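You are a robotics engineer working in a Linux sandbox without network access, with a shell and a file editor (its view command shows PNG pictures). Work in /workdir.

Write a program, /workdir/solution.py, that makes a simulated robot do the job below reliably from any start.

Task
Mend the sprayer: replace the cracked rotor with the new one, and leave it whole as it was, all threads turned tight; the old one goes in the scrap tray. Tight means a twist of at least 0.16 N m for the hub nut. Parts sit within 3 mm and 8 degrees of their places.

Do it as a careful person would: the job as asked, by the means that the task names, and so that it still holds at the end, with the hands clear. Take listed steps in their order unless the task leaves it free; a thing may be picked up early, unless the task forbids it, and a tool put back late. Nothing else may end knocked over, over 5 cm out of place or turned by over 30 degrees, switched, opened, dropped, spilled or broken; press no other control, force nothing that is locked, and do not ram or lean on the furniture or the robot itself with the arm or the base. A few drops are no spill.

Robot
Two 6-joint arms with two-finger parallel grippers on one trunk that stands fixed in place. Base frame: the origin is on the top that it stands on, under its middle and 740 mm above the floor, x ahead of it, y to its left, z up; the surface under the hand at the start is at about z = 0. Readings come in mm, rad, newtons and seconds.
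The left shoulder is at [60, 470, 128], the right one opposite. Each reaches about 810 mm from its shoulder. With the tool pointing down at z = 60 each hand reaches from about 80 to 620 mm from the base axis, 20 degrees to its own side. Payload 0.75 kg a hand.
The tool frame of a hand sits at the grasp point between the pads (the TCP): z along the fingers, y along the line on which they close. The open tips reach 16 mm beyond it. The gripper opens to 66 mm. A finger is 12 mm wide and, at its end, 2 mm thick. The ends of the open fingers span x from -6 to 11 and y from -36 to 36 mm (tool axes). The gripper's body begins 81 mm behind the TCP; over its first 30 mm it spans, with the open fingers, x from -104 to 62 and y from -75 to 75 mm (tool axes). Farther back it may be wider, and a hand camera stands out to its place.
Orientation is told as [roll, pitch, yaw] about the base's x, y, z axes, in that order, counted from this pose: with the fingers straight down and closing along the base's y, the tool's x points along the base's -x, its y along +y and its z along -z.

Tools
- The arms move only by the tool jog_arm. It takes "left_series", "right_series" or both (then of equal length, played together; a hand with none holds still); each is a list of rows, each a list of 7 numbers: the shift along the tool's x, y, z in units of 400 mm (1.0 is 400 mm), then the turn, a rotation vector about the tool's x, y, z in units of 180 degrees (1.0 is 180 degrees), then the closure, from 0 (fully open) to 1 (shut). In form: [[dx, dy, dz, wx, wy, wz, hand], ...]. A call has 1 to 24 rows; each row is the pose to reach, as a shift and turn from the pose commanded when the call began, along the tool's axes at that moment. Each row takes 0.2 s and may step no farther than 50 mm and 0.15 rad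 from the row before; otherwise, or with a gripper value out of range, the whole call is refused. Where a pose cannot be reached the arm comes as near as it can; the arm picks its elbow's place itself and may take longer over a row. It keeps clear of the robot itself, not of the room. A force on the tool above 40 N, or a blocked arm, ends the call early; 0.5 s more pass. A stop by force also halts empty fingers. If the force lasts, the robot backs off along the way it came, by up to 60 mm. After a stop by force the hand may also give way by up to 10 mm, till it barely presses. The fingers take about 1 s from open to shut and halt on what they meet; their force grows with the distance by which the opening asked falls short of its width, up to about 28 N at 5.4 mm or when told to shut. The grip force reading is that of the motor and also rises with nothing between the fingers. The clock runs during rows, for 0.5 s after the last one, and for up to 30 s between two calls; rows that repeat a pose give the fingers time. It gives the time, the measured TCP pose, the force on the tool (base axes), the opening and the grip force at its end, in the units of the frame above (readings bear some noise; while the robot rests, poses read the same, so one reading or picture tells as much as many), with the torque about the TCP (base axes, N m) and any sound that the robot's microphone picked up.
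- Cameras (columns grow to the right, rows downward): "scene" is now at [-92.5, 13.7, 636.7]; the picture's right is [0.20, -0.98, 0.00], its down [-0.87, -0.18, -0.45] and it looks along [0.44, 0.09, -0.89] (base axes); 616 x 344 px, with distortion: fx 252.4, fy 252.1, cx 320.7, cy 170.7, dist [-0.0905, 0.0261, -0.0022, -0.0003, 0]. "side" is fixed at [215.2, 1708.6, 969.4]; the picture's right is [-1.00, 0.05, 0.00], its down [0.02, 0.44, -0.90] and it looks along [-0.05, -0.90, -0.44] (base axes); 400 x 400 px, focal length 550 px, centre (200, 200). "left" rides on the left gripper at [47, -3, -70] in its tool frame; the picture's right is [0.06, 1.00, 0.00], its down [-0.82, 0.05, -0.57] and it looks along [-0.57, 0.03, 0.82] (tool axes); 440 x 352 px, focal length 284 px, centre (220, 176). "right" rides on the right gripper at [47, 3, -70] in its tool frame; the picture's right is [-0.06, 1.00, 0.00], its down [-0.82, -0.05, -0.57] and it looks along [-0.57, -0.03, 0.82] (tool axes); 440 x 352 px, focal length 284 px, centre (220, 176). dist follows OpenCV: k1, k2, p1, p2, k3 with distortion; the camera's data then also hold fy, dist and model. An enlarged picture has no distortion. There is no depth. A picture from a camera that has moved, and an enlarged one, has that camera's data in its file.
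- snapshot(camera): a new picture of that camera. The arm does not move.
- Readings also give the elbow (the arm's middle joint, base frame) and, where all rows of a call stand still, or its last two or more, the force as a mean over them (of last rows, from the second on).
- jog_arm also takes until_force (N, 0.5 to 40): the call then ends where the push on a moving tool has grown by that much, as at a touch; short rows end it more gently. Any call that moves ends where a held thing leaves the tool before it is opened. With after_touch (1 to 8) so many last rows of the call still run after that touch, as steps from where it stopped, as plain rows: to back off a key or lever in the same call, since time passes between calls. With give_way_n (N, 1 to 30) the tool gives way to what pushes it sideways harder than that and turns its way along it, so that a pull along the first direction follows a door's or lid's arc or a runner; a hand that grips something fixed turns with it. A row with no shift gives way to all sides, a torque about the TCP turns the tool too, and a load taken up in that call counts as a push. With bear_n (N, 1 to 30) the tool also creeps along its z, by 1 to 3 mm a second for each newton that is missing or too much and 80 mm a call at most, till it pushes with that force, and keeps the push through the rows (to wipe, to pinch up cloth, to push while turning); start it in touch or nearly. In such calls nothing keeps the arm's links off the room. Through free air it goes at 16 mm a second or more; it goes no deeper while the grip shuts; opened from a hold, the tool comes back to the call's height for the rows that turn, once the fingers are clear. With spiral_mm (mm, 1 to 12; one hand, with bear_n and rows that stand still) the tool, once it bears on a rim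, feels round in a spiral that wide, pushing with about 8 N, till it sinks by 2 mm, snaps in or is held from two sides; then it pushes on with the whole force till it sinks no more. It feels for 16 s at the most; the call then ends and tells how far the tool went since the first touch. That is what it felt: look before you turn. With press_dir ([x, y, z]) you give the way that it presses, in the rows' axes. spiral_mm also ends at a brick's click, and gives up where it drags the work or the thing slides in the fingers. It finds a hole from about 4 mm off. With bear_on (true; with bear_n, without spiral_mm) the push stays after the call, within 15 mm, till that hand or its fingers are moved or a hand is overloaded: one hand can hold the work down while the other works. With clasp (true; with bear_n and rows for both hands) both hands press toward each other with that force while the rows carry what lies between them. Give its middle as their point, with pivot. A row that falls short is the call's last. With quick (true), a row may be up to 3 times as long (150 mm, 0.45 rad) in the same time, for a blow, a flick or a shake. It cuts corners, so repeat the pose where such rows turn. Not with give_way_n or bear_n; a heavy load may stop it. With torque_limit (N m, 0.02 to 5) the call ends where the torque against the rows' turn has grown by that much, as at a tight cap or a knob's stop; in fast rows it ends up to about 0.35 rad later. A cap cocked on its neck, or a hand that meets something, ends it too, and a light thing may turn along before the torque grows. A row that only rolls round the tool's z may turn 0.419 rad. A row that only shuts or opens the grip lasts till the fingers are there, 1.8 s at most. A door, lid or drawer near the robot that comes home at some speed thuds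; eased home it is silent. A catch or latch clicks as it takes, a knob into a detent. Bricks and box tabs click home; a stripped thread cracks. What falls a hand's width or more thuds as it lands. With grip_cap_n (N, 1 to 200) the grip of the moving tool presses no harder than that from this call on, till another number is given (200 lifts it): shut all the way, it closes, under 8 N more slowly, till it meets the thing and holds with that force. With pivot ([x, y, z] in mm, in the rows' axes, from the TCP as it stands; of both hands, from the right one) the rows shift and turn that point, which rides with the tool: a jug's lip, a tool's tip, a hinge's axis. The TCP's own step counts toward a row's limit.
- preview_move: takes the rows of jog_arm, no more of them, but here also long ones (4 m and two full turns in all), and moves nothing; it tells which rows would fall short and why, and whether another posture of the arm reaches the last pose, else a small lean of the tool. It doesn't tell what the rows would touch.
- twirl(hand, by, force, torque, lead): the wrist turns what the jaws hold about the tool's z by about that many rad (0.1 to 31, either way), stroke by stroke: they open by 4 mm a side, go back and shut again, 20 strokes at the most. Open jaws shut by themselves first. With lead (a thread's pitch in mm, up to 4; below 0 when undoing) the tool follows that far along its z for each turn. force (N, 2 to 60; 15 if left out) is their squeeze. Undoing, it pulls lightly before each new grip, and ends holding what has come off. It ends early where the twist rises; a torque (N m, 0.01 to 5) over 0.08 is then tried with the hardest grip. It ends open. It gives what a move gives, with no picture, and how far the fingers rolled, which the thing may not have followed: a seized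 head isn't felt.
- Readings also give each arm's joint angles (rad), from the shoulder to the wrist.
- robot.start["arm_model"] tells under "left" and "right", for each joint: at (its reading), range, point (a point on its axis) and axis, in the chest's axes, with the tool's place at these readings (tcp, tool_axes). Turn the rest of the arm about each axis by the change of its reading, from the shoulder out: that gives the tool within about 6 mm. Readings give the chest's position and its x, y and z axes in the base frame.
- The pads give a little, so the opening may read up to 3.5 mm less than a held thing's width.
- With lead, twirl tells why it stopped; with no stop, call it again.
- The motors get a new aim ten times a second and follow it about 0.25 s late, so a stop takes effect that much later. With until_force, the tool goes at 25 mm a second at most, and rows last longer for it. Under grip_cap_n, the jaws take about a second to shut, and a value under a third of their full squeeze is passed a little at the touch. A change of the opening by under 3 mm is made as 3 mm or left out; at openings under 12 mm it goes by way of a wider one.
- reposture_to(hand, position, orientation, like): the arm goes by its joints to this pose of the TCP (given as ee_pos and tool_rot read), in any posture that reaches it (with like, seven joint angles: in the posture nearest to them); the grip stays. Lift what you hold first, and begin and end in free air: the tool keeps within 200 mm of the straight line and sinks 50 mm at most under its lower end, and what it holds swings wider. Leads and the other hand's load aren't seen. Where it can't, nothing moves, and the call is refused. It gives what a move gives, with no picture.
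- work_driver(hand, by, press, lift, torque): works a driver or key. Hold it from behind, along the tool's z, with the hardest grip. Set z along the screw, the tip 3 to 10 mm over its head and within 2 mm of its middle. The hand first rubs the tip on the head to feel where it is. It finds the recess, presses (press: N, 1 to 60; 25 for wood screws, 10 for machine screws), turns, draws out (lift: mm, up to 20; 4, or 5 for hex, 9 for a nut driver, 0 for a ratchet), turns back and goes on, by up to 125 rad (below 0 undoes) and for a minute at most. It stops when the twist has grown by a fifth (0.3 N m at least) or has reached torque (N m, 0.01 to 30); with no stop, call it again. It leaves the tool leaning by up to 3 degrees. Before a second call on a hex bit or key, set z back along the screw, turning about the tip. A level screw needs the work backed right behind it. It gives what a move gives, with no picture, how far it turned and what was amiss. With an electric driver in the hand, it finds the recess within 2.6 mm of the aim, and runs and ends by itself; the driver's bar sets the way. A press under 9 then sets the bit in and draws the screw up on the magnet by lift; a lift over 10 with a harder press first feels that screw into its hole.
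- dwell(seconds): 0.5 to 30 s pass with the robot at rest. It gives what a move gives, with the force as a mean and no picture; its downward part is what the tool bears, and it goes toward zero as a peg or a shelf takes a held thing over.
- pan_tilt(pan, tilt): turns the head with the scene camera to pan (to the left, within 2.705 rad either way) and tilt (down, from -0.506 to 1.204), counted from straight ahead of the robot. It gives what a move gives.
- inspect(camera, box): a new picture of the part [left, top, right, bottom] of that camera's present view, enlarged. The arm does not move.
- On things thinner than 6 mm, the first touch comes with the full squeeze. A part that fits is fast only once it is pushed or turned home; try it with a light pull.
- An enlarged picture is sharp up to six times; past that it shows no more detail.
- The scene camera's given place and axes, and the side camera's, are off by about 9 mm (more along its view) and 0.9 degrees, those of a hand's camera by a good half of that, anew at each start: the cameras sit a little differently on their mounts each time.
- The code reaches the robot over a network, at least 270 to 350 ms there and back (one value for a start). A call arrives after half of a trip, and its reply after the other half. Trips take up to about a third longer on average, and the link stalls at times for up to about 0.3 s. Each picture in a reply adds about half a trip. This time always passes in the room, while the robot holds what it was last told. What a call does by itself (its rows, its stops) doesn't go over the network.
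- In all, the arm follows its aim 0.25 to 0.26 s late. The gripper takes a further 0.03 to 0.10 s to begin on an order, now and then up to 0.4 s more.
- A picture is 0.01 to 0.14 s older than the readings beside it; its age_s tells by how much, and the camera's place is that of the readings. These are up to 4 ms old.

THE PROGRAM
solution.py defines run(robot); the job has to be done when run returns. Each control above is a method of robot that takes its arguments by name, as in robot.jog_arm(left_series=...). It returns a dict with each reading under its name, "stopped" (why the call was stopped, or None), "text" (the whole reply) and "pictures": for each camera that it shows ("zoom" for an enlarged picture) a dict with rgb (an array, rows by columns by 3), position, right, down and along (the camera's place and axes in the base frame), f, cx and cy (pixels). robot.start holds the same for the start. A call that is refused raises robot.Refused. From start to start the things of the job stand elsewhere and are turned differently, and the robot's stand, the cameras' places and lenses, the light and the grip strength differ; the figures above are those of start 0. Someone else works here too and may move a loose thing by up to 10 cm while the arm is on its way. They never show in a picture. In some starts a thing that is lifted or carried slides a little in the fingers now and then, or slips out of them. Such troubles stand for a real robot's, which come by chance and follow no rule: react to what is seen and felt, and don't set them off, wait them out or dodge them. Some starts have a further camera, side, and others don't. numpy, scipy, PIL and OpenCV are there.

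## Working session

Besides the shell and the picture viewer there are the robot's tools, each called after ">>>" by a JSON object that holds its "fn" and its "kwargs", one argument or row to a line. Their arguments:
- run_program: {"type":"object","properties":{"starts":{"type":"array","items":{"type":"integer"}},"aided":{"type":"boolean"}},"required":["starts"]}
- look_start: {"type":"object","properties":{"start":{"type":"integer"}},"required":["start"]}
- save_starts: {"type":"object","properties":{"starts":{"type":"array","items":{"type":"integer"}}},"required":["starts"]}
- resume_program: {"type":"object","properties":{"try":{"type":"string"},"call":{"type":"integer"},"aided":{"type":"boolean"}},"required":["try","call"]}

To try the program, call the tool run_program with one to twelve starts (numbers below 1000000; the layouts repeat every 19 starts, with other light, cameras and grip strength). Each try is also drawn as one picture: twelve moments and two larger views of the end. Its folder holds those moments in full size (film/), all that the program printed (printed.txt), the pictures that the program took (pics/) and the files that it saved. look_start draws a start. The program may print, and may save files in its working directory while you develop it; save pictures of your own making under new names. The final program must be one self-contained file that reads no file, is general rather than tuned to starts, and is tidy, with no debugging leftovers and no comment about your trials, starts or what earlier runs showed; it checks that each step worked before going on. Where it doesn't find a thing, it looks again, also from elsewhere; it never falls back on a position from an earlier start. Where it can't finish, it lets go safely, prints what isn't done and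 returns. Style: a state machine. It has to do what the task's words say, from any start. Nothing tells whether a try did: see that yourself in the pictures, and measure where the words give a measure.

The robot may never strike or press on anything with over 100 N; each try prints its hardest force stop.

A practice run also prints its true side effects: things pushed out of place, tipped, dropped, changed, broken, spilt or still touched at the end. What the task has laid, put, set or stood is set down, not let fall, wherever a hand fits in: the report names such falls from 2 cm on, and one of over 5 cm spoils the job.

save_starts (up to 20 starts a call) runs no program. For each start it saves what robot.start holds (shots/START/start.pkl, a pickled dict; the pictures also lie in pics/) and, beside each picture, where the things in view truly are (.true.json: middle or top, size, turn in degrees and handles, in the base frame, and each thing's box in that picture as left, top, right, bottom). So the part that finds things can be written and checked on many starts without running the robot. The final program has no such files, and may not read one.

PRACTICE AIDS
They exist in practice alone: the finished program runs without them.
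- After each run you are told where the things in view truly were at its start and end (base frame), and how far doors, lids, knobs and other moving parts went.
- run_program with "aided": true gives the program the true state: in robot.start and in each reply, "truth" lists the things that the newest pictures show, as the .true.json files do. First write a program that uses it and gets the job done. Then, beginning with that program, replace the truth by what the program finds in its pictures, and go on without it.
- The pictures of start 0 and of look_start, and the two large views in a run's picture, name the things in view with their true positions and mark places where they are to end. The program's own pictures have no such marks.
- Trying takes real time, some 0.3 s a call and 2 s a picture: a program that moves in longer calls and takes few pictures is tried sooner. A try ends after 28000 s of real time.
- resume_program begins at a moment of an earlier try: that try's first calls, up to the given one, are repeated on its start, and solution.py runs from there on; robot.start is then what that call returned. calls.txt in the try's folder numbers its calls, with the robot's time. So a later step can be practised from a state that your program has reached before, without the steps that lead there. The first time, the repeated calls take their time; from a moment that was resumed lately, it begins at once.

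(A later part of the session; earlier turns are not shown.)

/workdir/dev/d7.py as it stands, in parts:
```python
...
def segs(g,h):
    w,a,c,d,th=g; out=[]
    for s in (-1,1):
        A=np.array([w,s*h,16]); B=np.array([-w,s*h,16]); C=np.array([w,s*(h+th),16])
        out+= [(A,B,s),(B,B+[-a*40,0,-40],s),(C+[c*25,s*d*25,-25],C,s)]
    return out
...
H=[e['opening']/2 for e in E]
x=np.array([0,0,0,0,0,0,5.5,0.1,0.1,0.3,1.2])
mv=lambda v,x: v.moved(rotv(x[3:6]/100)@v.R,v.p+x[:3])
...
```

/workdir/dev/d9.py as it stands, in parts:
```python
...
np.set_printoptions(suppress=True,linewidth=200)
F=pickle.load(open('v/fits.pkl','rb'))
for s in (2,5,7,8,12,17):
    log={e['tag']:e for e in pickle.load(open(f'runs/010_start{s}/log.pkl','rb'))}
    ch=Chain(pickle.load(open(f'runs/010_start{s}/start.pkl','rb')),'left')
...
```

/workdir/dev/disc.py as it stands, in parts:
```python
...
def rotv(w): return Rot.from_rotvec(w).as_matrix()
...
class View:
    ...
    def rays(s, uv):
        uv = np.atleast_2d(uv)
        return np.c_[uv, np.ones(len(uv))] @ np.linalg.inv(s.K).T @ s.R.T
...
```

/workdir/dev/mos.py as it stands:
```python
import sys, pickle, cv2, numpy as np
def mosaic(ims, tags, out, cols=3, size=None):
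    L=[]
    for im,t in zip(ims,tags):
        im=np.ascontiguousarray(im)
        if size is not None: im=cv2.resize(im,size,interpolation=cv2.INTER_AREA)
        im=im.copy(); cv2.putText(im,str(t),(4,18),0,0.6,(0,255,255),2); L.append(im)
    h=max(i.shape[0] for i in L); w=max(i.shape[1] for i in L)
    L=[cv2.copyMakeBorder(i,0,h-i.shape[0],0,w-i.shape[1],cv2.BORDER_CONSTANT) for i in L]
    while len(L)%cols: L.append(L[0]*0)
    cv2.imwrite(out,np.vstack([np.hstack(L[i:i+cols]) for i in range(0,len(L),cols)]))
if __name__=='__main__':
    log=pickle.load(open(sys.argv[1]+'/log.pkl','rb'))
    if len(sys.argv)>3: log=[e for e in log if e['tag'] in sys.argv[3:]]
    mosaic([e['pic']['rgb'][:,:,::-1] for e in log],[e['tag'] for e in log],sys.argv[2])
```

```bash
cd /workdir; cat > dev/d10.py <<'EOF'
import sys; sys.path.insert(0,'dev')
from disc import *
import pickle
from scipy.ndimage import map_coordinates
np.set_printoptions(suppress=True,linewidth=200)
F=pickle.load(open('v/fits.pkl','rb'))
def chroma(rgb):
    f=cv2.GaussianBlur(rgb.astype(np.float32),(0,0),0.8)+6
    return f[...,0]/f[...,1],f[...,2]/f[...,1],f.mean(2)
def boundary(rgb,mask):
    m=cv2.GaussianBlur(mask.astype(np.float32),(0,0),1.5)
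    gy,gx=np.gradient(m)
    P=np.vstack([c[:,0] for c in cv2.findContours(mask.astype(np.uint8),cv2.RETR_LIST,cv2.CHAIN_APPROX_NONE)[0] if len(c)>30])
    P=P[(P>3).all(1)&(P<np.array(mask.shape[::-1])-4).all(1)]
    n=-np.c_[gx[P[:,1],P[:,0]],gy[P[:,1],P[:,0]]]; n/=np.linalg.norm(n,axis=1)[:,None]+1e-9
    s=np.arange(-2.5,3.6,0.25); U=P[:,None]+s[:,None]*n[:,None]
    f=cv2.remap(cv2.GaussianBlur(rgb.astype(np.float32),(0,0),0.7),U[...,0].astype(np.float32),U[...,1].astype(np.float32),cv2.INTER_CUBIC)
    g=np.linalg.norm(f[:,4:]-f[:,:-4],axis=2)
    return P+s[g.argmax(1)+2][:,None]*n
def cut(v,uv,R,p,z):
    o=R.T@(v.p-p); d=v.rays(uv)@R; t=(z[None]-o[2])/d[:,2:]
    return o[0]+t*d[:,:1],o[1]+t*d[:,1:2]
def rotor(v,uv,R,p,g):
    w0,w1,L,rc,z0,z1,rh,ri=g
    za=np.linspace(z0,z1,4); x,y=cut(v,uv,R,p,za); x=np.abs(x)
    a=x-(L-rc); b=np.abs(y)-(w0+(w1-w0)*x/130-rc)
    arm=np.hypot(np.maximum(a,0),np.maximum(b,0))+np.minimum(np.maximum(a,b),0)-rc
    arm=np.maximum(arm,ri-np.hypot(x,y)).min(1)
    x,y=cut(v,uv,R,p,np.linspace(0,22,8)); r=np.hypot(x,y)
    return np.minimum(arm,np.maximum(r-rh,ri-r).min(1))
obs=[]
for s in (2,5,7,8,12,17):
    log={e['tag']:e for e in pickle.load(open(f'runs/010_start{s}/log.pkl','rb'))}
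    c=[t for t in log['a']['truth'] if t['name']=='hub nut'][0]['centre']
    for k in ('a','b','c','d','e','fz','gz'):
        if (s,k) not in F: continue
        v=View(log[k]['pic'],*F[s,k]); r,b,l=chroma(v.rgb)
        m=(b<0.62)&(r<1.36)&(r>1.0)&(l>50)
        uv=boundary(v.rgb,cv2.morphologyEx(m.astype(np.uint8),cv2.MORPH_OPEN,np.ones((3,3))))
        obs.append((v,uv,np.array([c[0],c[1],75.])))
g=np.array([19,11,130,8,2,16,26,12.6]); R=rotv((0,0,np.pi/2))
for tol in (3,1.5,1):
    O=[(v,uv[np.abs(rotor(v,uv,R,p,g))<tol],p) for v,uv,p in obs]
    o=least_squares(lambda g:np.r_[np.concatenate([rotor(v,uv,R,p,[*g,12.6]) for v,uv,p in O])],g[:7],loss='cauchy',f_scale=tol/5); g=np.r_[o.x,12.6]
    print('rotor',g.round(2),np.median(np.abs(o.fun)).round(2),len(o.fun))
def nut(v,uv,R,p,g):
    rb,zb,r0,a,zl,zt,rt,at=g
    x,y=cut(v,uv,R,p,np.linspace(0,zb,4)); base=(np.hypot(x,y)-rb).min(1)
    z=np.r_[np.linspace(zl,zt,5),28]; x,y=cut(v,uv,R,p,z)
    return np.minimum(base,(np.hypot(x,y)-np.r_[[r0]*5,rt]-np.r_[[a]*5,at]*np.cos(6*np.arctan2(y,x))).min(1))
obs=[]
for s in (2,5,7,8,12,17):
    log={e['tag']:e for e in pickle.load(open(f'runs/010_start{s}/log.pkl','rb'))}
    c=[t for t in log['a']['truth'] if t['name']=='hub nut'][0]['centre']
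    for k in ('a','b','c','d','e','fz','gz','hz','raz','rb'):
        if (s,k) not in F: continue
        v=View(log[k]['pic'],*F[s,k]); r,b,l=chroma(v.rgb)
        m=(b>0.75)&(r<1.4)&(l<95)
        uv=boundary(v.rgb,cv2.morphologyEx(m.astype(np.uint8),cv2.MORPH_OPEN,np.ones((7,7))))
        obs.append((v,uv,np.array([c[0],c[1],109.])))
g=np.array([19,9,18.3,1.2,14,26,17,1.2])
for tol in (2,1,0.7):
    O=[(v,uv[np.abs(nut(v,uv,R,p,g))<tol],p) for v,uv,p in obs]
    o=least_squares(lambda g:np.r_[np.concatenate([nut(v,uv,R,p,g) for v,uv,p in O]),(g[1]-9)*1,(g[4]-14)*1],g,loss='cauchy',f_scale=tol/5); g=o.x
    print('nut',g.round(2),np.median(np.abs(o.fun)).round(2),len(o.fun))
ims=[]
for v,uv,p in obs[1:40:5][:6]:
    im=v.rgb[:,:,::-1].copy(); yy,xx=np.mgrid[:352,:440]
    m=(nut(v,np.c_[xx.ravel(),yy.ravel()],R,p,g)<0).reshape(352,440).astype(np.uint8)
    cv2.drawContours(im,cv2.findContours(m,cv2.RETR_LIST,cv2.CHAIN_APPROX_NONE)[0],-1,(0,255,0),1); ims.append(im)
from mos import mosaic
mosaic(ims,range(6),'v/a.png')
EOF
python3 dev/d10.py
python3 - <<'EOF'
s=open('/workdir/dev/d7.py').read()
s=s.replace('w,a,c,d,th=g','w,a,c,d,th,e=g').replace('B+[-a*40,0,-40]','B+[-a*40,s*e*40,-40]').replace('5.5,0.1,0.1,0.3,1.2]','5.0,0.17,0.2,0.4,1.2,0.03]').replace('[0,0,0,0,0,0,5.0','[-3,0.6,6.5,0,0,0,5.0')
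s=s[:s.index('ims=[]')]
open('/workdir/dev/d7b.py','w').write(s)
EOF
python3 dev/d7b.py
```

```text
rotor [ 18.94  11.59 130.48   8.85   1.68  15.77  26.08  12.6 ] 0.28 19144
rotor [ 19.04  11.74 130.88   9.15   1.83  15.37  26.14  12.6 ] 0.22 17724
rotor [ 19.1   11.86 131.48   9.62   2.05  14.92  26.16  12.6 ] 0.16 15688
nut [18.84 13.37 18.27  1.35 13.83 25.42 15.51  1.08] 0.19 9821
nut [18.83 13.54 18.2   1.35 13.85 25.45 15.51  1.07] 0.14 8380
nut [18.83 13.56 18.19  1.35 13.85 25.46 15.51  1.07] 0.13 7767
[-3.566 -0.44   6.479  0.05   0.574  0.074  5.143  0.344  0.194  0.459  1.273  0.092] 0.15029088897181597 632
[-3.388 -0.438  6.552  0.048  0.351  0.085  5.092  0.349  0.2    0.445  1.451  0.095] 0.16341635994280765 625
[-3.165 -0.478  6.667  0.017  0.028  0.057  5.115  0.345  0.199  0.453  1.329  0.095] 0.13023336353623866 618
[-3.085 -0.457  6.68   0.034 -0.07   0.069  5.086  0.343  0.201  0.452  1.375  0.094] 0.13905565146522278 609
[-3.173 -0.448  6.626  0.041  0.041  0.076  5.082  0.343  0.199  0.454  1.384  0.094] 0.13131878265136007 605
```

View /workdir/v/a.png

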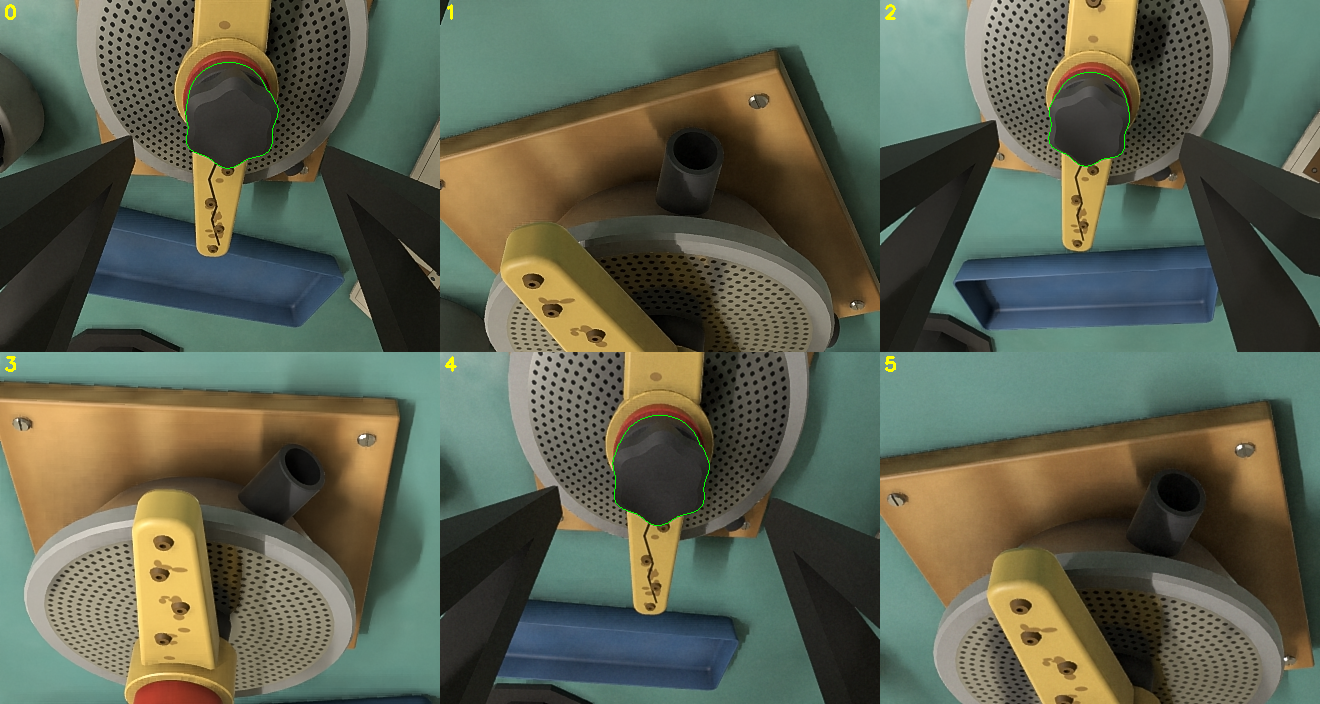

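```bash
cd /workdir; cat > dev/d11.py <<'EOF'
import pickle, numpy as np, cv2
np.set_printoptions(suppress=True,linewidth=200,precision=2)
im=np.full((700,1000,3),255,np.uint8)
def add(rgb):
    f=cv2.GaussianBlur(rgb.astype(np.float32),(0,0),0.8)
    g=cv2.morphologyEx(f.mean(2),cv2.MORPH_GRADIENT,np.ones((5,5)))
    P=f[g<10][::9]; Q=P+6
    x=np.log(Q[:,0]/Q[:,1]); y=np.log(Q[:,2]/Q[:,1])
    u=np.clip((x+0.9)*400,0,999).astype(int); v=np.clip((0.8-y)*330,0,699).astype(int)
    im[v,u]=P[:,::-1]
for s in range(19):
    d=pickle.load(open(f'shots/{s}/start.pkl','rb'))
    for c in ('left','right'): add(d['pictures'][c]['rgb'])
for s in (2,5,7,8,12,17):
    for e in pickle.load(open(f'runs/010_start{s}/log.pkl','rb')):
        if e['tag'] in('map','rmap','s','a','f'): add(e['pic']['rgb'])
for e in pickle.load(open('runs/009_start0/log.pkl','rb')): add(e['pic']['rgb'])
for r in (0.5,0.6,0.7,0.8,0.9,1,1.2,1.4,1.7,2,3):
    u=int((np.log(r)+0.9)*400); cv2.line(im,(u,0),(u,700),(200,200,200)); cv2.putText(im,str(r),(u,12),0,0.4,(0,0,0))
for b in (0.3,0.4,0.5,0.6,0.7,0.8,0.9,1,1.1,1.2,1.4,1.7,2):
    v=int((0.8-np.log(b))*330); cv2.line(im,(0,v),(1000,v),(200,200,200)); cv2.putText(im,str(b),(0,v),0,0.4,(0,0,0))
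cv2.imwrite('v/a.png',im)
EOF
python3 dev/d11.py
```

```text
(no output)
```

View /workdir/v/a.png

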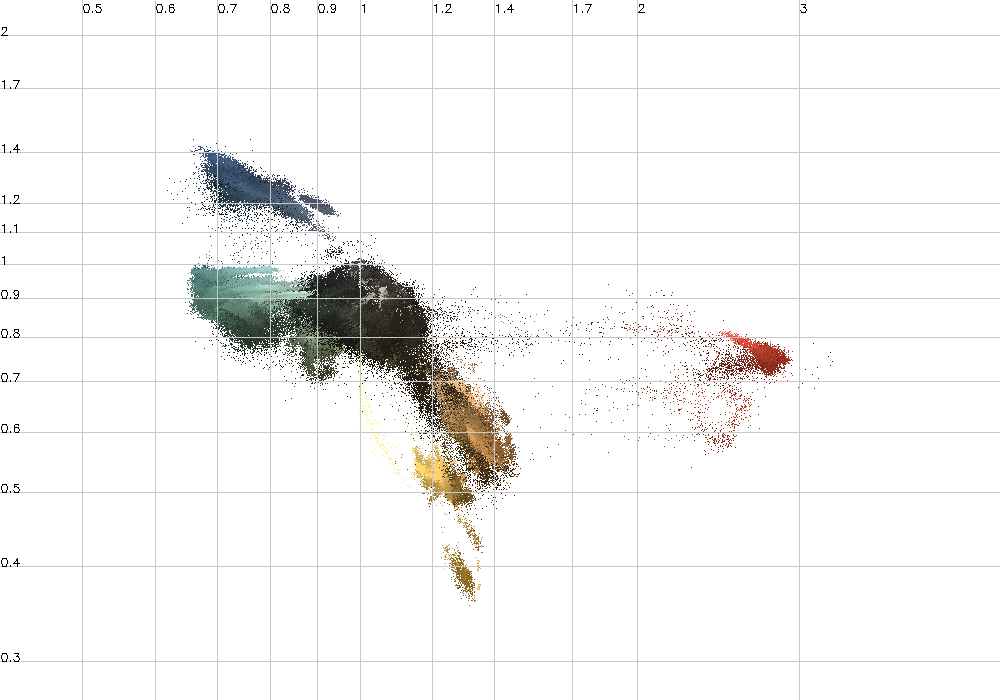

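```bash
cd /workdir; ls; ls dev runs; cat dev/lib0.py dev/lib1.py dev/kin.py
```

```text
dev
pics
runs
shots
solution.py
start0
v
dev:
d1.py
d10.py
d11.py
d2.py
d3.py
d4.py
d5.py
d6.py
d7.py
d7b.py
d8.py
d9.py
disc.py
e1.py
e2.py
e3.py
e4.py
e5.py
e6.py
e7.py
e8.py
kin.py
lib0.py
lib1.py
mos.py

runs:
002_start0
003_start0
004_start0
004_start8
005_start0
006_start0
007_start0
008_start0
009_start0
010_start12
010_start17
010_start2
010_start5
010_start7
010_start8
import numpy as np, cv2, pickle
from scipy.spatial.transform import Rotation as Rot
R0 = np.diag([-1.0, 1.0, -1.0])
def rpy2R(rpy): return Rot.from_euler('xyz', rpy).as_matrix() @ R0
def R2rpy(R): return Rot.from_matrix(R @ R0).as_euler('xyz')
def down(yaw, tilt=0.0):
    return rpy2R([0, 0, yaw]) @ Rot.from_rotvec([0, tilt, 0]).as_matrix()
LOG = []
class Arm:
    def __init__(s, robot, side):
        s.robot, s.side, s.grip = robot, side, 0.0
        s.take(robot.start)
    def take(s, r):
        s.r = r
        s.p = np.array(r[s.side + '_ee_pos']); s.R = rpy2R(r[s.side + '_tool_rot'])
        s.f = np.array(r[s.side + '_ft_force']); s.m = np.array(r[s.side + '_moment'])
        s.opening = r[s.side + '_opening']; s.q = np.array(r[s.side + '_joint angles'])
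        return r
    def show(s, tag=''):
        print(f"{tag} t={s.r['time_s']} p={s.p} rpy={np.round(np.degrees(R2rpy(s.R)),1)} f={s.f} m={s.m} open={s.opening} gf={s.r[s.side+'_grip_force']} stopped={s.r['stopped']}")
    def extra(s):
        for l in s.r['text'].split('\n'):
            if not l.startswith(('left_', 'right_', 'chest', 'head', 'time_s', 'left joints', 'right joints', 'stopped')): print('      >', l)
    def jog(s, rows, **kw):
        return s.take(s.robot.jog_arm(**{s.side + '_series': [[float(x) for x in r] for r in rows]}, **kw))
    def rel(s, d=(0, 0, 0), w=(0, 0, 0), step=30.0, n=None, hold=0, **kw):
        d = s.R.T @ np.array(d, float); w = s.R.T @ np.array(w, float)
        n = n or int(max(1, np.ceil(np.linalg.norm(d) / step), np.ceil(np.linalg.norm(w) / 0.14)))
        rows = [[*(d * min(1, (i + 1) / n) / 400), *(w * min(1, (i + 1) / n) / np.pi), s.grip] for i in range(n + hold)]
        return s.jog(rows, **kw)
    def go(s, p, R=None, step=30.0, it=1, **kw):
        for _ in range(it):
            w = np.zeros(3) if R is None else Rot.from_matrix(R @ s.R.T).as_rotvec()
            s.rel(np.array(p) - s.p, w, step, **kw)
        return s.r
    def hand(s, g, **kw):
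        s.grip = g
        return s.jog([[0, 0, 0, 0, 0, 0, g]] * 2, **kw)
    def snap(s, tag, box=None):
        r = s.robot.snapshot(camera=s.side) if box is None else s.robot.inspect(camera=s.side, box=box)
        pic = r['pictures'][s.side if box is None else 'zoom']
        LOG.append(dict(tag=tag, side=s.side, pic=pic, p=s.p, R=s.R, q=s.q, opening=s.opening, truth=r.get('truth'), box=box))
        return pic
def truth(r, name):
    for t in r['truth']:
        if t['name'] == name: return t
def dump():
    pickle.dump(LOG, open('log.pkl', 'wb'))
class Eye:
    def __init__(s, arm, c):
        s.arm, s.c, s.E, s.t = arm, np.array(c[:2], float), np.eye(3), np.zeros(3)
    def look(s, tag, span=1):
        a = s.arm
        v = View(a.snap(tag))
        b = fit_disc(v.moved(s.E @ v.R, a.p + s.t + s.E @ (v.p - a.p)), s.c, -np.pi / 2, span)
        if b is None or b[0] < 40: print(tag, 'no fit', b and b[:3]); return False
        w = b[3]; s.E = w.R @ v.R.T; s.t = w.p + s.E @ (a.p - v.p) - a.p
        LOG[-1]['fit'] = (w.R, w.p)
        print(tag, 'fit', b[0], b[1], 'rot', np.degrees(Rot.from_matrix(s.E).as_rotvec()).round(1), 't', s.t.round(1), 'true', (a.p + s.t - [*s.c, 0]).round(1), np.degrees(R2rpy(s.E @ a.R)).round(1))
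        return True
    def go(s, p, R, it=1, **kw):
        s.arm.go(np.array(p) - s.t, s.E.T @ R, **kw)
        for _ in range(it - 1):
            d = np.array(p) - s.t - s.arm.p
            if np.hypot(d[0], d[1]) < 0.7 and abs(d[2]) < 2: break
            s.arm.rel(0.7 * d, 0.7 * Rot.from_matrix(s.E.T @ R @ s.arm.R.T).as_rotvec())
def roll(L, ang, dz=0.0, step=0.4, hold=0, **kw):
    n = int(np.ceil(abs(ang) / step))
    return L.jog([[0, 0, dz * min(i + 1, n) / n / 400, 0, 0, ang * min(i + 1, n) / n / np.pi, L.grip] for i in range(n + hold)], **kw)
def tr(name):
    t = truth(LOG[-1], name)
    return t and (t['centre'], t['yaw'], t['tilt'])
def bear(L, n=8, f=3, **kw):
    return L.jog([[0, 0, 0, 0, 0, 0, L.grip]] * n, bear_n=f, **kw)
import numpy as np
from scipy.spatial.transform import Rotation as Rot
class Chain:
    def __init__(s, start, side):
        m = start['arm_model'][side]
        use = [i for i, (lo, hi) in enumerate(m['range']) if hi > lo]
        s.use = use
        C = Rot.from_matrix(np.array(start['chest axes']).T).as_matrix(); o = np.array(start['chest position'])
        s.at = np.array(m['at'])[use]; s.lo, s.hi = np.array(m['range'])[use].T
        s.point = np.array(m['point'])[use] @ C.T + o
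        s.axis = np.array(m['axis'])[use] @ C.T
        s.axis /= np.linalg.norm(s.axis, axis=1)[:, None]
        s.tcp = C @ m['tcp'] + o; s.R = C @ Rot.from_matrix(np.array(m['tool_axes']).T).as_matrix()
    def fk(s, q):
        R, t, axes, pts = np.eye(3), np.zeros(3), [], []
        for a, p, E in zip(s.axis, s.point, Rot.from_rotvec(s.axis * (q - s.at)[:, None]).as_matrix()):
            axes.append(R @ a); pts.append(R @ p + t)
            t = t + R @ (p - E @ p); R = R @ E
        p = R @ s.tcp + t
        return p, R @ s.R, np.vstack([np.cross(axes, p - np.array(pts)).T, np.array(axes).T])
    def ik(s, p, R, q):
        q = np.array(q, float)
        for _ in range(40):
            p1, R1, J = s.fk(q)
            e = np.r_[(p - p1) / 200, Rot.from_matrix(R @ R1.T).as_rotvec()]
            if np.abs(e).max() < 1e-5: return q
            J[:3] /= 200
            dq = np.linalg.solve(J.T @ J + 1e-5 * np.eye(6), J.T @ e)
            q = np.clip(q + dq * min(1, 0.4 / np.abs(dq).max()), s.lo, s.hi)
        return None
```

```bash
cd /workdir; cat dev/disc.py dev/d7b.py dev/d9.py dev/d10.py dev/mos.py
```

```text
import numpy as np, cv2, itertools
from scipy.optimize import least_squares
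from scipy.spatial import cKDTree
from scipy.spatial.transform import Rotation as Rot
PITCH = 4.80
DISC_Z = 60.5
RINGS = range(4, 16)
def rotv(w): return Rot.from_rotvec(w).as_matrix()
def dots_model():
    return np.array([(PITCH * k * np.cos(a), PITCH * k * np.sin(a))
                     for k in RINGS for a in np.linspace(0, 2 * np.pi, int(count(k)), endpoint=False)])
def count(k): return 6 * k + (k >= 12)
class View:
    def __init__(s, pic, R=None, p=None):
        s.pic = pic; s.rgb = pic['rgb']
        s.K = np.array([[pic['f'], 0, pic['cx'] - 0.5], [0, pic['f'], pic['cy'] - 0.5], [0, 0, 1]])
        s.R = Rot.from_matrix(np.array([pic['right'], pic['down'], pic['along']]).T).as_matrix() if R is None else R
        s.p = np.array(pic['position'], float) if p is None else p
    def moved(s, R, p): return View(s.pic, R, p)
    def project(s, X):
        c = (np.atleast_2d(X) - s.p) @ s.R @ s.K.T
        return c[:, :2] / c[:, 2:]
    def rays(s, uv):
        uv = np.atleast_2d(uv)
        return np.c_[uv, np.ones(len(uv))] @ np.linalg.inv(s.K).T @ s.R.T
    def ground(s, uv, z):
        r = s.rays(uv)
        return s.p + r * ((z - s.p[2]) / r[:, 2])[:, None]
    def plan(s, centre, z, half, res, img=None):
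        n = int(2 * half * res)
        A = np.array([[1 / res, 0, centre[0] - half - s.p[0]], [0, 1 / res, centre[1] - half - s.p[1]], [0, 0, z - s.p[2]]])
        H = s.K @ s.R.T @ A
        img = s.rgb if img is None else img
        out = cv2.warpPerspective(img, H, (n, n), flags=cv2.INTER_CUBIC | cv2.WARP_INVERSE_MAP, borderMode=cv2.BORDER_REPLICATE)
        ok = cv2.warpPerspective(np.ones(img.shape[:2], np.uint8), H, (n, n), flags=cv2.INTER_NEAREST | cv2.WARP_INVERSE_MAP)
        return out, ok > 0
def find_dots(v, centre):
    res, half = 3.0, 115
    img, ok = v.plan(centre, DISC_Z, half, res)
    lg = np.log(img.astype(np.float32).mean(2) + 8)
    fine = cv2.GaussianBlur(lg, (0, 0), 0.7 * res)
    d = cv2.GaussianBlur(lg, (0, 0), 1.6 * res) - fine
    peak = (d == cv2.dilate(d, np.ones((7, 7)))) & (d > 0.04) & (cv2.erode(ok.astype(np.uint8), np.ones((15, 15)), borderValue=0) > 0)
    y, x = np.nonzero(peak)
    a = np.arange(12) * np.pi / 6
    ring = fine[(y[:, None] + np.round(2.3 * res * np.sin(a))).astype(int), (x[:, None] + np.round(2.3 * res * np.cos(a))).astype(int)] - fine[y, x][:, None]
    keep = (ring.min(1) > 0.07) & (ring.min(1) > 0.4 * ring.max(1))
    x, y = x[keep], y[keep]
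    dx = 0.5 * (d[y, x - 1] - d[y, x + 1]) / (d[y, x - 1] - 2 * d[y, x] + d[y, x + 1] - 1e-9)
    dy = 0.5 * (d[y - 1, x] - d[y + 1, x]) / (d[y - 1, x] - 2 * d[y, x] + d[y + 1, x] - 1e-9)
    Q = np.c_[x + dx, y + dy] / res - half + centre[:2]
    if len(Q) < 8: return np.zeros((0, 2))
    Q = Q[cKDTree(Q).query(Q, k=3)[0][:, 2] < 7.5]
    return v.project(np.c_[Q, np.full(len(Q), DISC_Z)])
def ring_template(n):
    g = np.fft.fftfreq(n, 1 / n)
    r = np.hypot(g[:, None], g[None, :])
    inside = (r > PITCH * (RINGS[0] - 0.5)) & (r < PITCH * (RINGS[-1] + 0.5))
    return np.fft.rfft2(np.where(inside, np.cos(2 * np.pi * r / PITCH), -0.5).astype(np.float32))
TEMPLATE = ring_template(256)
def swing(v, pivot, w, scale=1.0, shift=(0, 0, 0)):
    E = rotv(w)
    return v.moved(E @ v.R, pivot + scale * (E @ (v.p - pivot)) + shift)
def fit_disc(v, centre, yaw, span=0, reach=25):
    """camera pose corrected so that the disc lies level at centre, with the given yaw"""
    c = np.array([centre[0], centre[1], DISC_Z])
    uv = find_dots(v, c)
    if len(uv) < 40: return None
    tilts = np.radians(2.0) * np.arange(-span, span + 1)
    scales = 1 + 0.025 * np.arange(-span - 1, span + 2)
    cands = []
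    for a, b in itertools.product(tilts, tilts):
        Q0 = swing(v, c, (a, b, 0)).ground(uv, DISC_Z)[:, :2] - c[:2]
        for s in scales:
            Q = np.round(Q0 * s + 128).astype(int)
            Q = Q[((Q >= 0) & (Q < 256)).all(1)]
            im = np.zeros((256, 256), np.float32); im[Q[:, 0], Q[:, 1]] = 1
            sc = np.fft.irfft2(np.fft.rfft2(im) * TEMPLATE)[128 - reach:129 + reach, 128 - reach:129 + reach]
            i, j = np.unravel_index(sc.argmax(), sc.shape)
            cands.append((sc[i, j], a, b, s, i - reach, j - reach))
    model = dots_model() @ rotv((0, 0, yaw))[:2, :2].T
    tree = cKDTree(model)
    best = None
    for _, a, b, s, i, j in sorted(cands, reverse=True)[:5]:
        w = swing(v, c, (a, b, 0), s, (-i, -j, 0))
        def flat(x, w): return swing(w, c, x[:3] / 75, 1, x[3:]).ground(uv, DISC_Z)[:, :2] - c[:2]
        x = np.zeros(6)
        for tol in (1.2, 0.8, 0.5):
            k = np.clip(np.round(np.linalg.norm(flat(x, w), axis=1) / PITCH), RINGS[0], RINGS[-1])
            x = least_squares(lambda x: np.r_[np.linalg.norm(flat(x, w), axis=1) - k * PITCH, 0.03 * x], x, loss='cauchy', f_scale=tol / 2, max_nfev=12).x
        w = swing(w, c, x[:3] / 75, 1, x[3:])
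        Q = flat(np.zeros(6), w)
        k = np.round(np.linalg.norm(Q, axis=1) / PITCH); th = np.arctan2(Q[:, 1], Q[:, 0]) - yaw
        turns = np.radians(np.arange(-180, 180, 0.25))
        turn = turns[np.cos(count(k) * (th + turns[:, None])).sum(1).argmax()]
        w = swing(w, c, (0, 0, turn)); x = np.zeros(6)
        for tol in (1.5, 0.8, 0.5):
            dist, idx = tree.query(flat(x, w)); good = dist < tol
            if good.sum() < 20: break
            x = least_squares(lambda x: (flat(x, w)[good] - model[idx[good]]).ravel(), x, max_nfev=12).x
        dist, idx = tree.query(flat(x, w)); good = dist < 0.5
        if best is None or good.sum() > best[0]:
            best = (good.sum(), len(uv), np.sqrt((dist[good] ** 2).mean()) if good.any() else 9, swing(w, c, x[:3] / 75, 1, x[3:]))
        if good.sum() > 0.85 * len(uv): break
    return best
import sys; sys.path.insert(0,'dev')
from disc import *
from lib0 import rpy2R
import pickle
np.set_printoptions(suppress=True,linewidth=200)
def toolview(pic,p,R):
    v=View(pic); return v.moved(R.T@v.R,R.T@(v.p-p))
def segs(g,h):
    w,a,c,d,th,e=g; out=[]
    for s in (-1,1):
        A=np.array([w,s*h,16]); B=np.array([-w,s*h,16]); C=np.array([w,s*(h+th),16])
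        out+= [(A,B,s),(B,B+[-a*40,s*e*40,-40],s),(C+[c*25,s*d*25,-25],C,s)]
    return out
def measure(v,g,h,span):
    gray=cv2.GaussianBlur(np.log(v.rgb.astype(np.float32).mean(2)+25),(0,0),0.6); obs=[]
    for k,(P,Q,s) in enumerate(segs(g,h)):
        p,q=v.project([P,Q]); t=(q-p)/np.linalg.norm(q-p); n=np.array([t[1],-t[0]])*(-s)
        off=np.arange(-span,span+.01,0.1)
        for f in np.linspace(0.15,0.85,12):
            uv=(p+f*(q-p)+off[:,None]*n).astype(np.float32)
            pr=cv2.remap(gray,uv[None,:,0],uv[None,:,1],cv2.INTER_CUBIC,borderMode=cv2.BORDER_REPLICATE)[0]
            gr=pr[10:]-pr[:-10]; i=gr.argmax()
            if gr[i]>0.1: obs.append((k,uv[i+5]))
    return obs
def resid(v,g,h,obs):
    S=segs(g,h); r=[]
    for k,uv in obs:
        p,q=v.project(S[k][:2]); t=(q-p)/np.linalg.norm(q-p); r.append((uv-p)@[t[1],-t[0]])
    return np.array(r)
E=[e for e in pickle.load(open('runs/003_start0/log.pkl','rb')) if e['tag'] in ('a','half','n1','n2','c')]
E+=[e for e in pickle.load(open('runs/009_start0/log.pkl','rb')) if e['tag'] in ('nut_t1','ring_t1','nut_low','ring_low')]
V=[toolview(e['pic'],e['p'],e['R']) for e in E]; V=[v.moved(V[5].R,np.array([47.,-3,-70])) for v in V]
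H=[e['opening']/2 for e in E]
x=np.array([-3,0.6,6.5,0,0,0,5.0,0.17,0.2,0.4,1.2,0.03])
mv=lambda v,x: v.moved(rotv(x[3:6]/100)@v.R,v.p+x[:3])
for span in (14,10,6,3,2):
    O=[measure(mv(v,x),x[6:],h,span) for v,h in zip(V,H)]
    o=least_squares(lambda x: np.concatenate([resid(mv(v,x),x[6:],h,ob) for v,h,ob in zip(V,H,O)]+[x[3:6]*0.5,[x[10]-1.2]]),x,loss='cauchy',f_scale=span/5); x=o.x
    print(x.round(3),np.median(np.abs(o.fun)),len(o.fun))
g=x[6:]
import sys; sys.path.insert(0,'dev')
from disc import *
from kin import Chain
import pickle
np.set_printoptions(suppress=True,linewidth=200)
F=pickle.load(open('v/fits.pkl','rb'))
for s in (2,5,7,8,12,17):
    log={e['tag']:e for e in pickle.load(open(f'runs/010_start{s}/log.pkl','rb'))}
    ch=Chain(pickle.load(open(f'runs/010_start{s}/start.pkl','rb')),'left')
    tags=[k for k in ('sz','a','b','c','d','e','fz','gz','hz') if (s,k) in F]
    def res(x,tags):
        out=[]
        for k in tags:
            e=log[k]; v=View(e['pic']); q=e['q'][ch.use]
            p0,R0,_=ch.fk(q); p1,R1,_=ch.fk(q+x[:6]/100); E=R1@R0.T
            Rc=R1@rotv(x[9:12]/100)@R0.T@v.R; pc=p1+E@(v.p-p0)+R1@x[6:9]+x[12:15]
            Rt,pt=F[s,k]
            out.append(np.r_[pc-pt,np.degrees(Rot.from_matrix(Rc@Rt.T).as_rotvec())*4])
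        return np.array(out)
    sig=np.r_[[3]*6,3,3,4.5,.6,.6,.6,6,6,6]
    for use in (tags,['sz','a','b','c','d'],['sz','a','b']):
        o=least_squares(lambda x:np.r_[res(x,use).ravel()/0.7,x/sig],np.zeros(15))
        r=res(o.x,[t for t in tags if t in('fz','gz','hz','e')])
        print(s,len(use),o.x.round(1),'| max pos',np.abs(r[:,:3]).max(0).round(1),'deg',(np.abs(r[:,3:]).max(0)/4).round(1))
import sys; sys.path.insert(0,'dev')
from disc import *
import pickle
from scipy.ndimage import map_coordinates
np.set_printoptions(suppress=True,linewidth=200)
F=pickle.load(open('v/fits.pkl','rb'))
def chroma(rgb):
    f=cv2.GaussianBlur(rgb.astype(np.float32),(0,0),0.8)+6
    return f[...,0]/f[...,1],f[...,2]/f[...,1],f.mean(2)
def boundary(rgb,mask):
    m=cv2.GaussianBlur(mask.astype(np.float32),(0,0),1.5)
    gy,gx=np.gradient(m)
    P=np.vstack([c[:,0] for c in cv2.findContours(mask.astype(np.uint8),cv2.RETR_LIST,cv2.CHAIN_APPROX_NONE)[0] if len(c)>30])
    P=P[(P>3).all(1)&(P<np.array(mask.shape[::-1])-4).all(1)]
    n=-np.c_[gx[P[:,1],P[:,0]],gy[P[:,1],P[:,0]]]; n/=np.linalg.norm(n,axis=1)[:,None]+1e-9
    s=np.arange(-2.5,3.6,0.25); U=P[:,None]+s[:,None]*n[:,None]
    f=cv2.remap(cv2.GaussianBlur(rgb.astype(np.float32),(0,0),0.7),U[...,0].astype(np.float32),U[...,1].astype(np.float32),cv2.INTER_CUBIC)
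    g=np.linalg.norm(f[:,4:]-f[:,:-4],axis=2)
    return P+s[g.argmax(1)+2][:,None]*n
def cut(v,uv,R,p,z):
    o=R.T@(v.p-p); d=v.rays(uv)@R; t=(z[None]-o[2])/d[:,2:]
    return o[0]+t*d[:,:1],o[1]+t*d[:,1:2]
def rotor(v,uv,R,p,g):
    w0,w1,L,rc,z0,z1,rh,ri=g
    za=np.linspace(z0,z1,4); x,y=cut(v,uv,R,p,za); x=np.abs(x)
    a=x-(L-rc); b=np.abs(y)-(w0+(w1-w0)*x/130-rc)
    arm=np.hypot(np.maximum(a,0),np.maximum(b,0))+np.minimum(np.maximum(a,b),0)-rc
    arm=np.maximum(arm,ri-np.hypot(x,y)).min(1)
    x,y=cut(v,uv,R,p,np.linspace(0,22,8)); r=np.hypot(x,y)
    return np.minimum(arm,np.maximum(r-rh,ri-r).min(1))
obs=[]
for s in (2,5,7,8,12,17):
    log={e['tag']:e for e in pickle.load(open(f'runs/010_start{s}/log.pkl','rb'))}
    c=[t for t in log['a']['truth'] if t['name']=='hub nut'][0]['centre']
    for k in ('a','b','c','d','e','fz','gz'):
        if (s,k) not in F: continue
        v=View(log[k]['pic'],*F[s,k]); r,b,l=chroma(v.rgb)
        m=(b<0.62)&(r<1.36)&(r>1.0)&(l>50)
        uv=boundary(v.rgb,cv2.morphologyEx(m.astype(np.uint8),cv2.MORPH_OPEN,np.ones((3,3))))
        obs.append((v,uv,np.array([c[0],c[1],75.])))
g=np.array([19,11,130,8,2,16,26,12.6]); R=rotv((0,0,np.pi/2))
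for tol in (3,1.5,1):
    O=[(v,uv[np.abs(rotor(v,uv,R,p,g))<tol],p) for v,uv,p in obs]
    o=least_squares(lambda g:np.r_[np.concatenate([rotor(v,uv,R,p,[*g,12.6]) for v,uv,p in O])],g[:7],loss='cauchy',f_scale=tol/5); g=np.r_[o.x,12.6]
    print('rotor',g.round(2),np.median(np.abs(o.fun)).round(2),len(o.fun))
def nut(v,uv,R,p,g):
    rb,zb,r0,a,zl,zt,rt,at=g
    x,y=cut(v,uv,R,p,np.linspace(0,zb,4)); base=(np.hypot(x,y)-rb).min(1)
    z=np.r_[np.linspace(zl,zt,5),28]; x,y=cut(v,uv,R,p,z)
    return np.minimum(base,(np.hypot(x,y)-np.r_[[r0]*5,rt]-np.r_[[a]*5,at]*np.cos(6*np.arctan2(y,x))).min(1))
obs=[]
for s in (2,5,7,8,12,17):
    log={e['tag']:e for e in pickle.load(open(f'runs/010_start{s}/log.pkl','rb'))}
    c=[t for t in log['a']['truth'] if t['name']=='hub nut'][0]['centre']
    for k in ('a','b','c','d','e','fz','gz','hz','raz','rb'):
        if (s,k) not in F: continue
        v=View(log[k]['pic'],*F[s,k]); r,b,l=chroma(v.rgb)
        m=(b>0.75)&(r<1.4)&(l<95)
        uv=boundary(v.rgb,cv2.morphologyEx(m.astype(np.uint8),cv2.MORPH_OPEN,np.ones((7,7))))
        obs.append((v,uv,np.array([c[0],c[1],109.])))
g=np.array([19,9,18.3,1.2,14,26,17,1.2])
for tol in (2,1,0.7):
    O=[(v,uv[np.abs(nut(v,uv,R,p,g))<tol],p) for v,uv,p in obs]
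    o=least_squares(lambda g:np.r_[np.concatenate([nut(v,uv,R,p,g) for v,uv,p in O]),(g[1]-9)*1,(g[4]-14)*1],g,loss='cauchy',f_scale=tol/5); g=o.x
    print('nut',g.round(2),np.median(np.abs(o.fun)).round(2),len(o.fun))
ims=[]
for v,uv,p in obs[1:40:5][:6]:
    im=v.rgb[:,:,::-1].copy(); yy,xx=np.mgrid[:352,:440]
    m=(nut(v,np.c_[xx.ravel(),yy.ravel()],R,p,g)<0).reshape(352,440).astype(np.uint8)
    cv2.drawContours(im,cv2.findContours(m,cv2.RETR_LIST,cv2.CHAIN_APPROX_NONE)[0],-1,(0,255,0),1); ims.append(im)
from mos import mosaic
mosaic(ims,range(6),'v/a.png')
import sys, pickle, cv2, numpy as np
def mosaic(ims, tags, out, cols=3, size=None):
    L=[]
    for im,t in zip(ims,tags):
        im=np.ascontiguousarray(im)
        if size is not None: im=cv2.resize(im,size,interpolation=cv2.INTER_AREA)
        im=im.copy(); cv2.putText(im,str(t),(4,18),0,0.6,(0,255,255),2); L.append(im)
    h=max(i.shape[0] for i in L); w=max(i.shape[1] for i in L)
    L=[cv2.copyMakeBorder(i,0,h-i.shape[0],0,w-i.shape[1],cv2.BORDER_CONSTANT) for i in L]
    while len(L)%cols: L.append(L[0]*0)
    cv2.imwrite(out,np.vstack([np.hstack(L[i:i+cols]) for i in range(0,len(L),cols)]))
if __name__=='__main__':
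    log=pickle.load(open(sys.argv[1]+'/log.pkl','rb'))
    if len(sys.argv)>3: log=[e for e in log if e['tag'] in sys.argv[3:]]
    mosaic([e['pic']['rgb'][:,:,::-1] for e in log],[e['tag'] for e in log],sys.argv[2])
```

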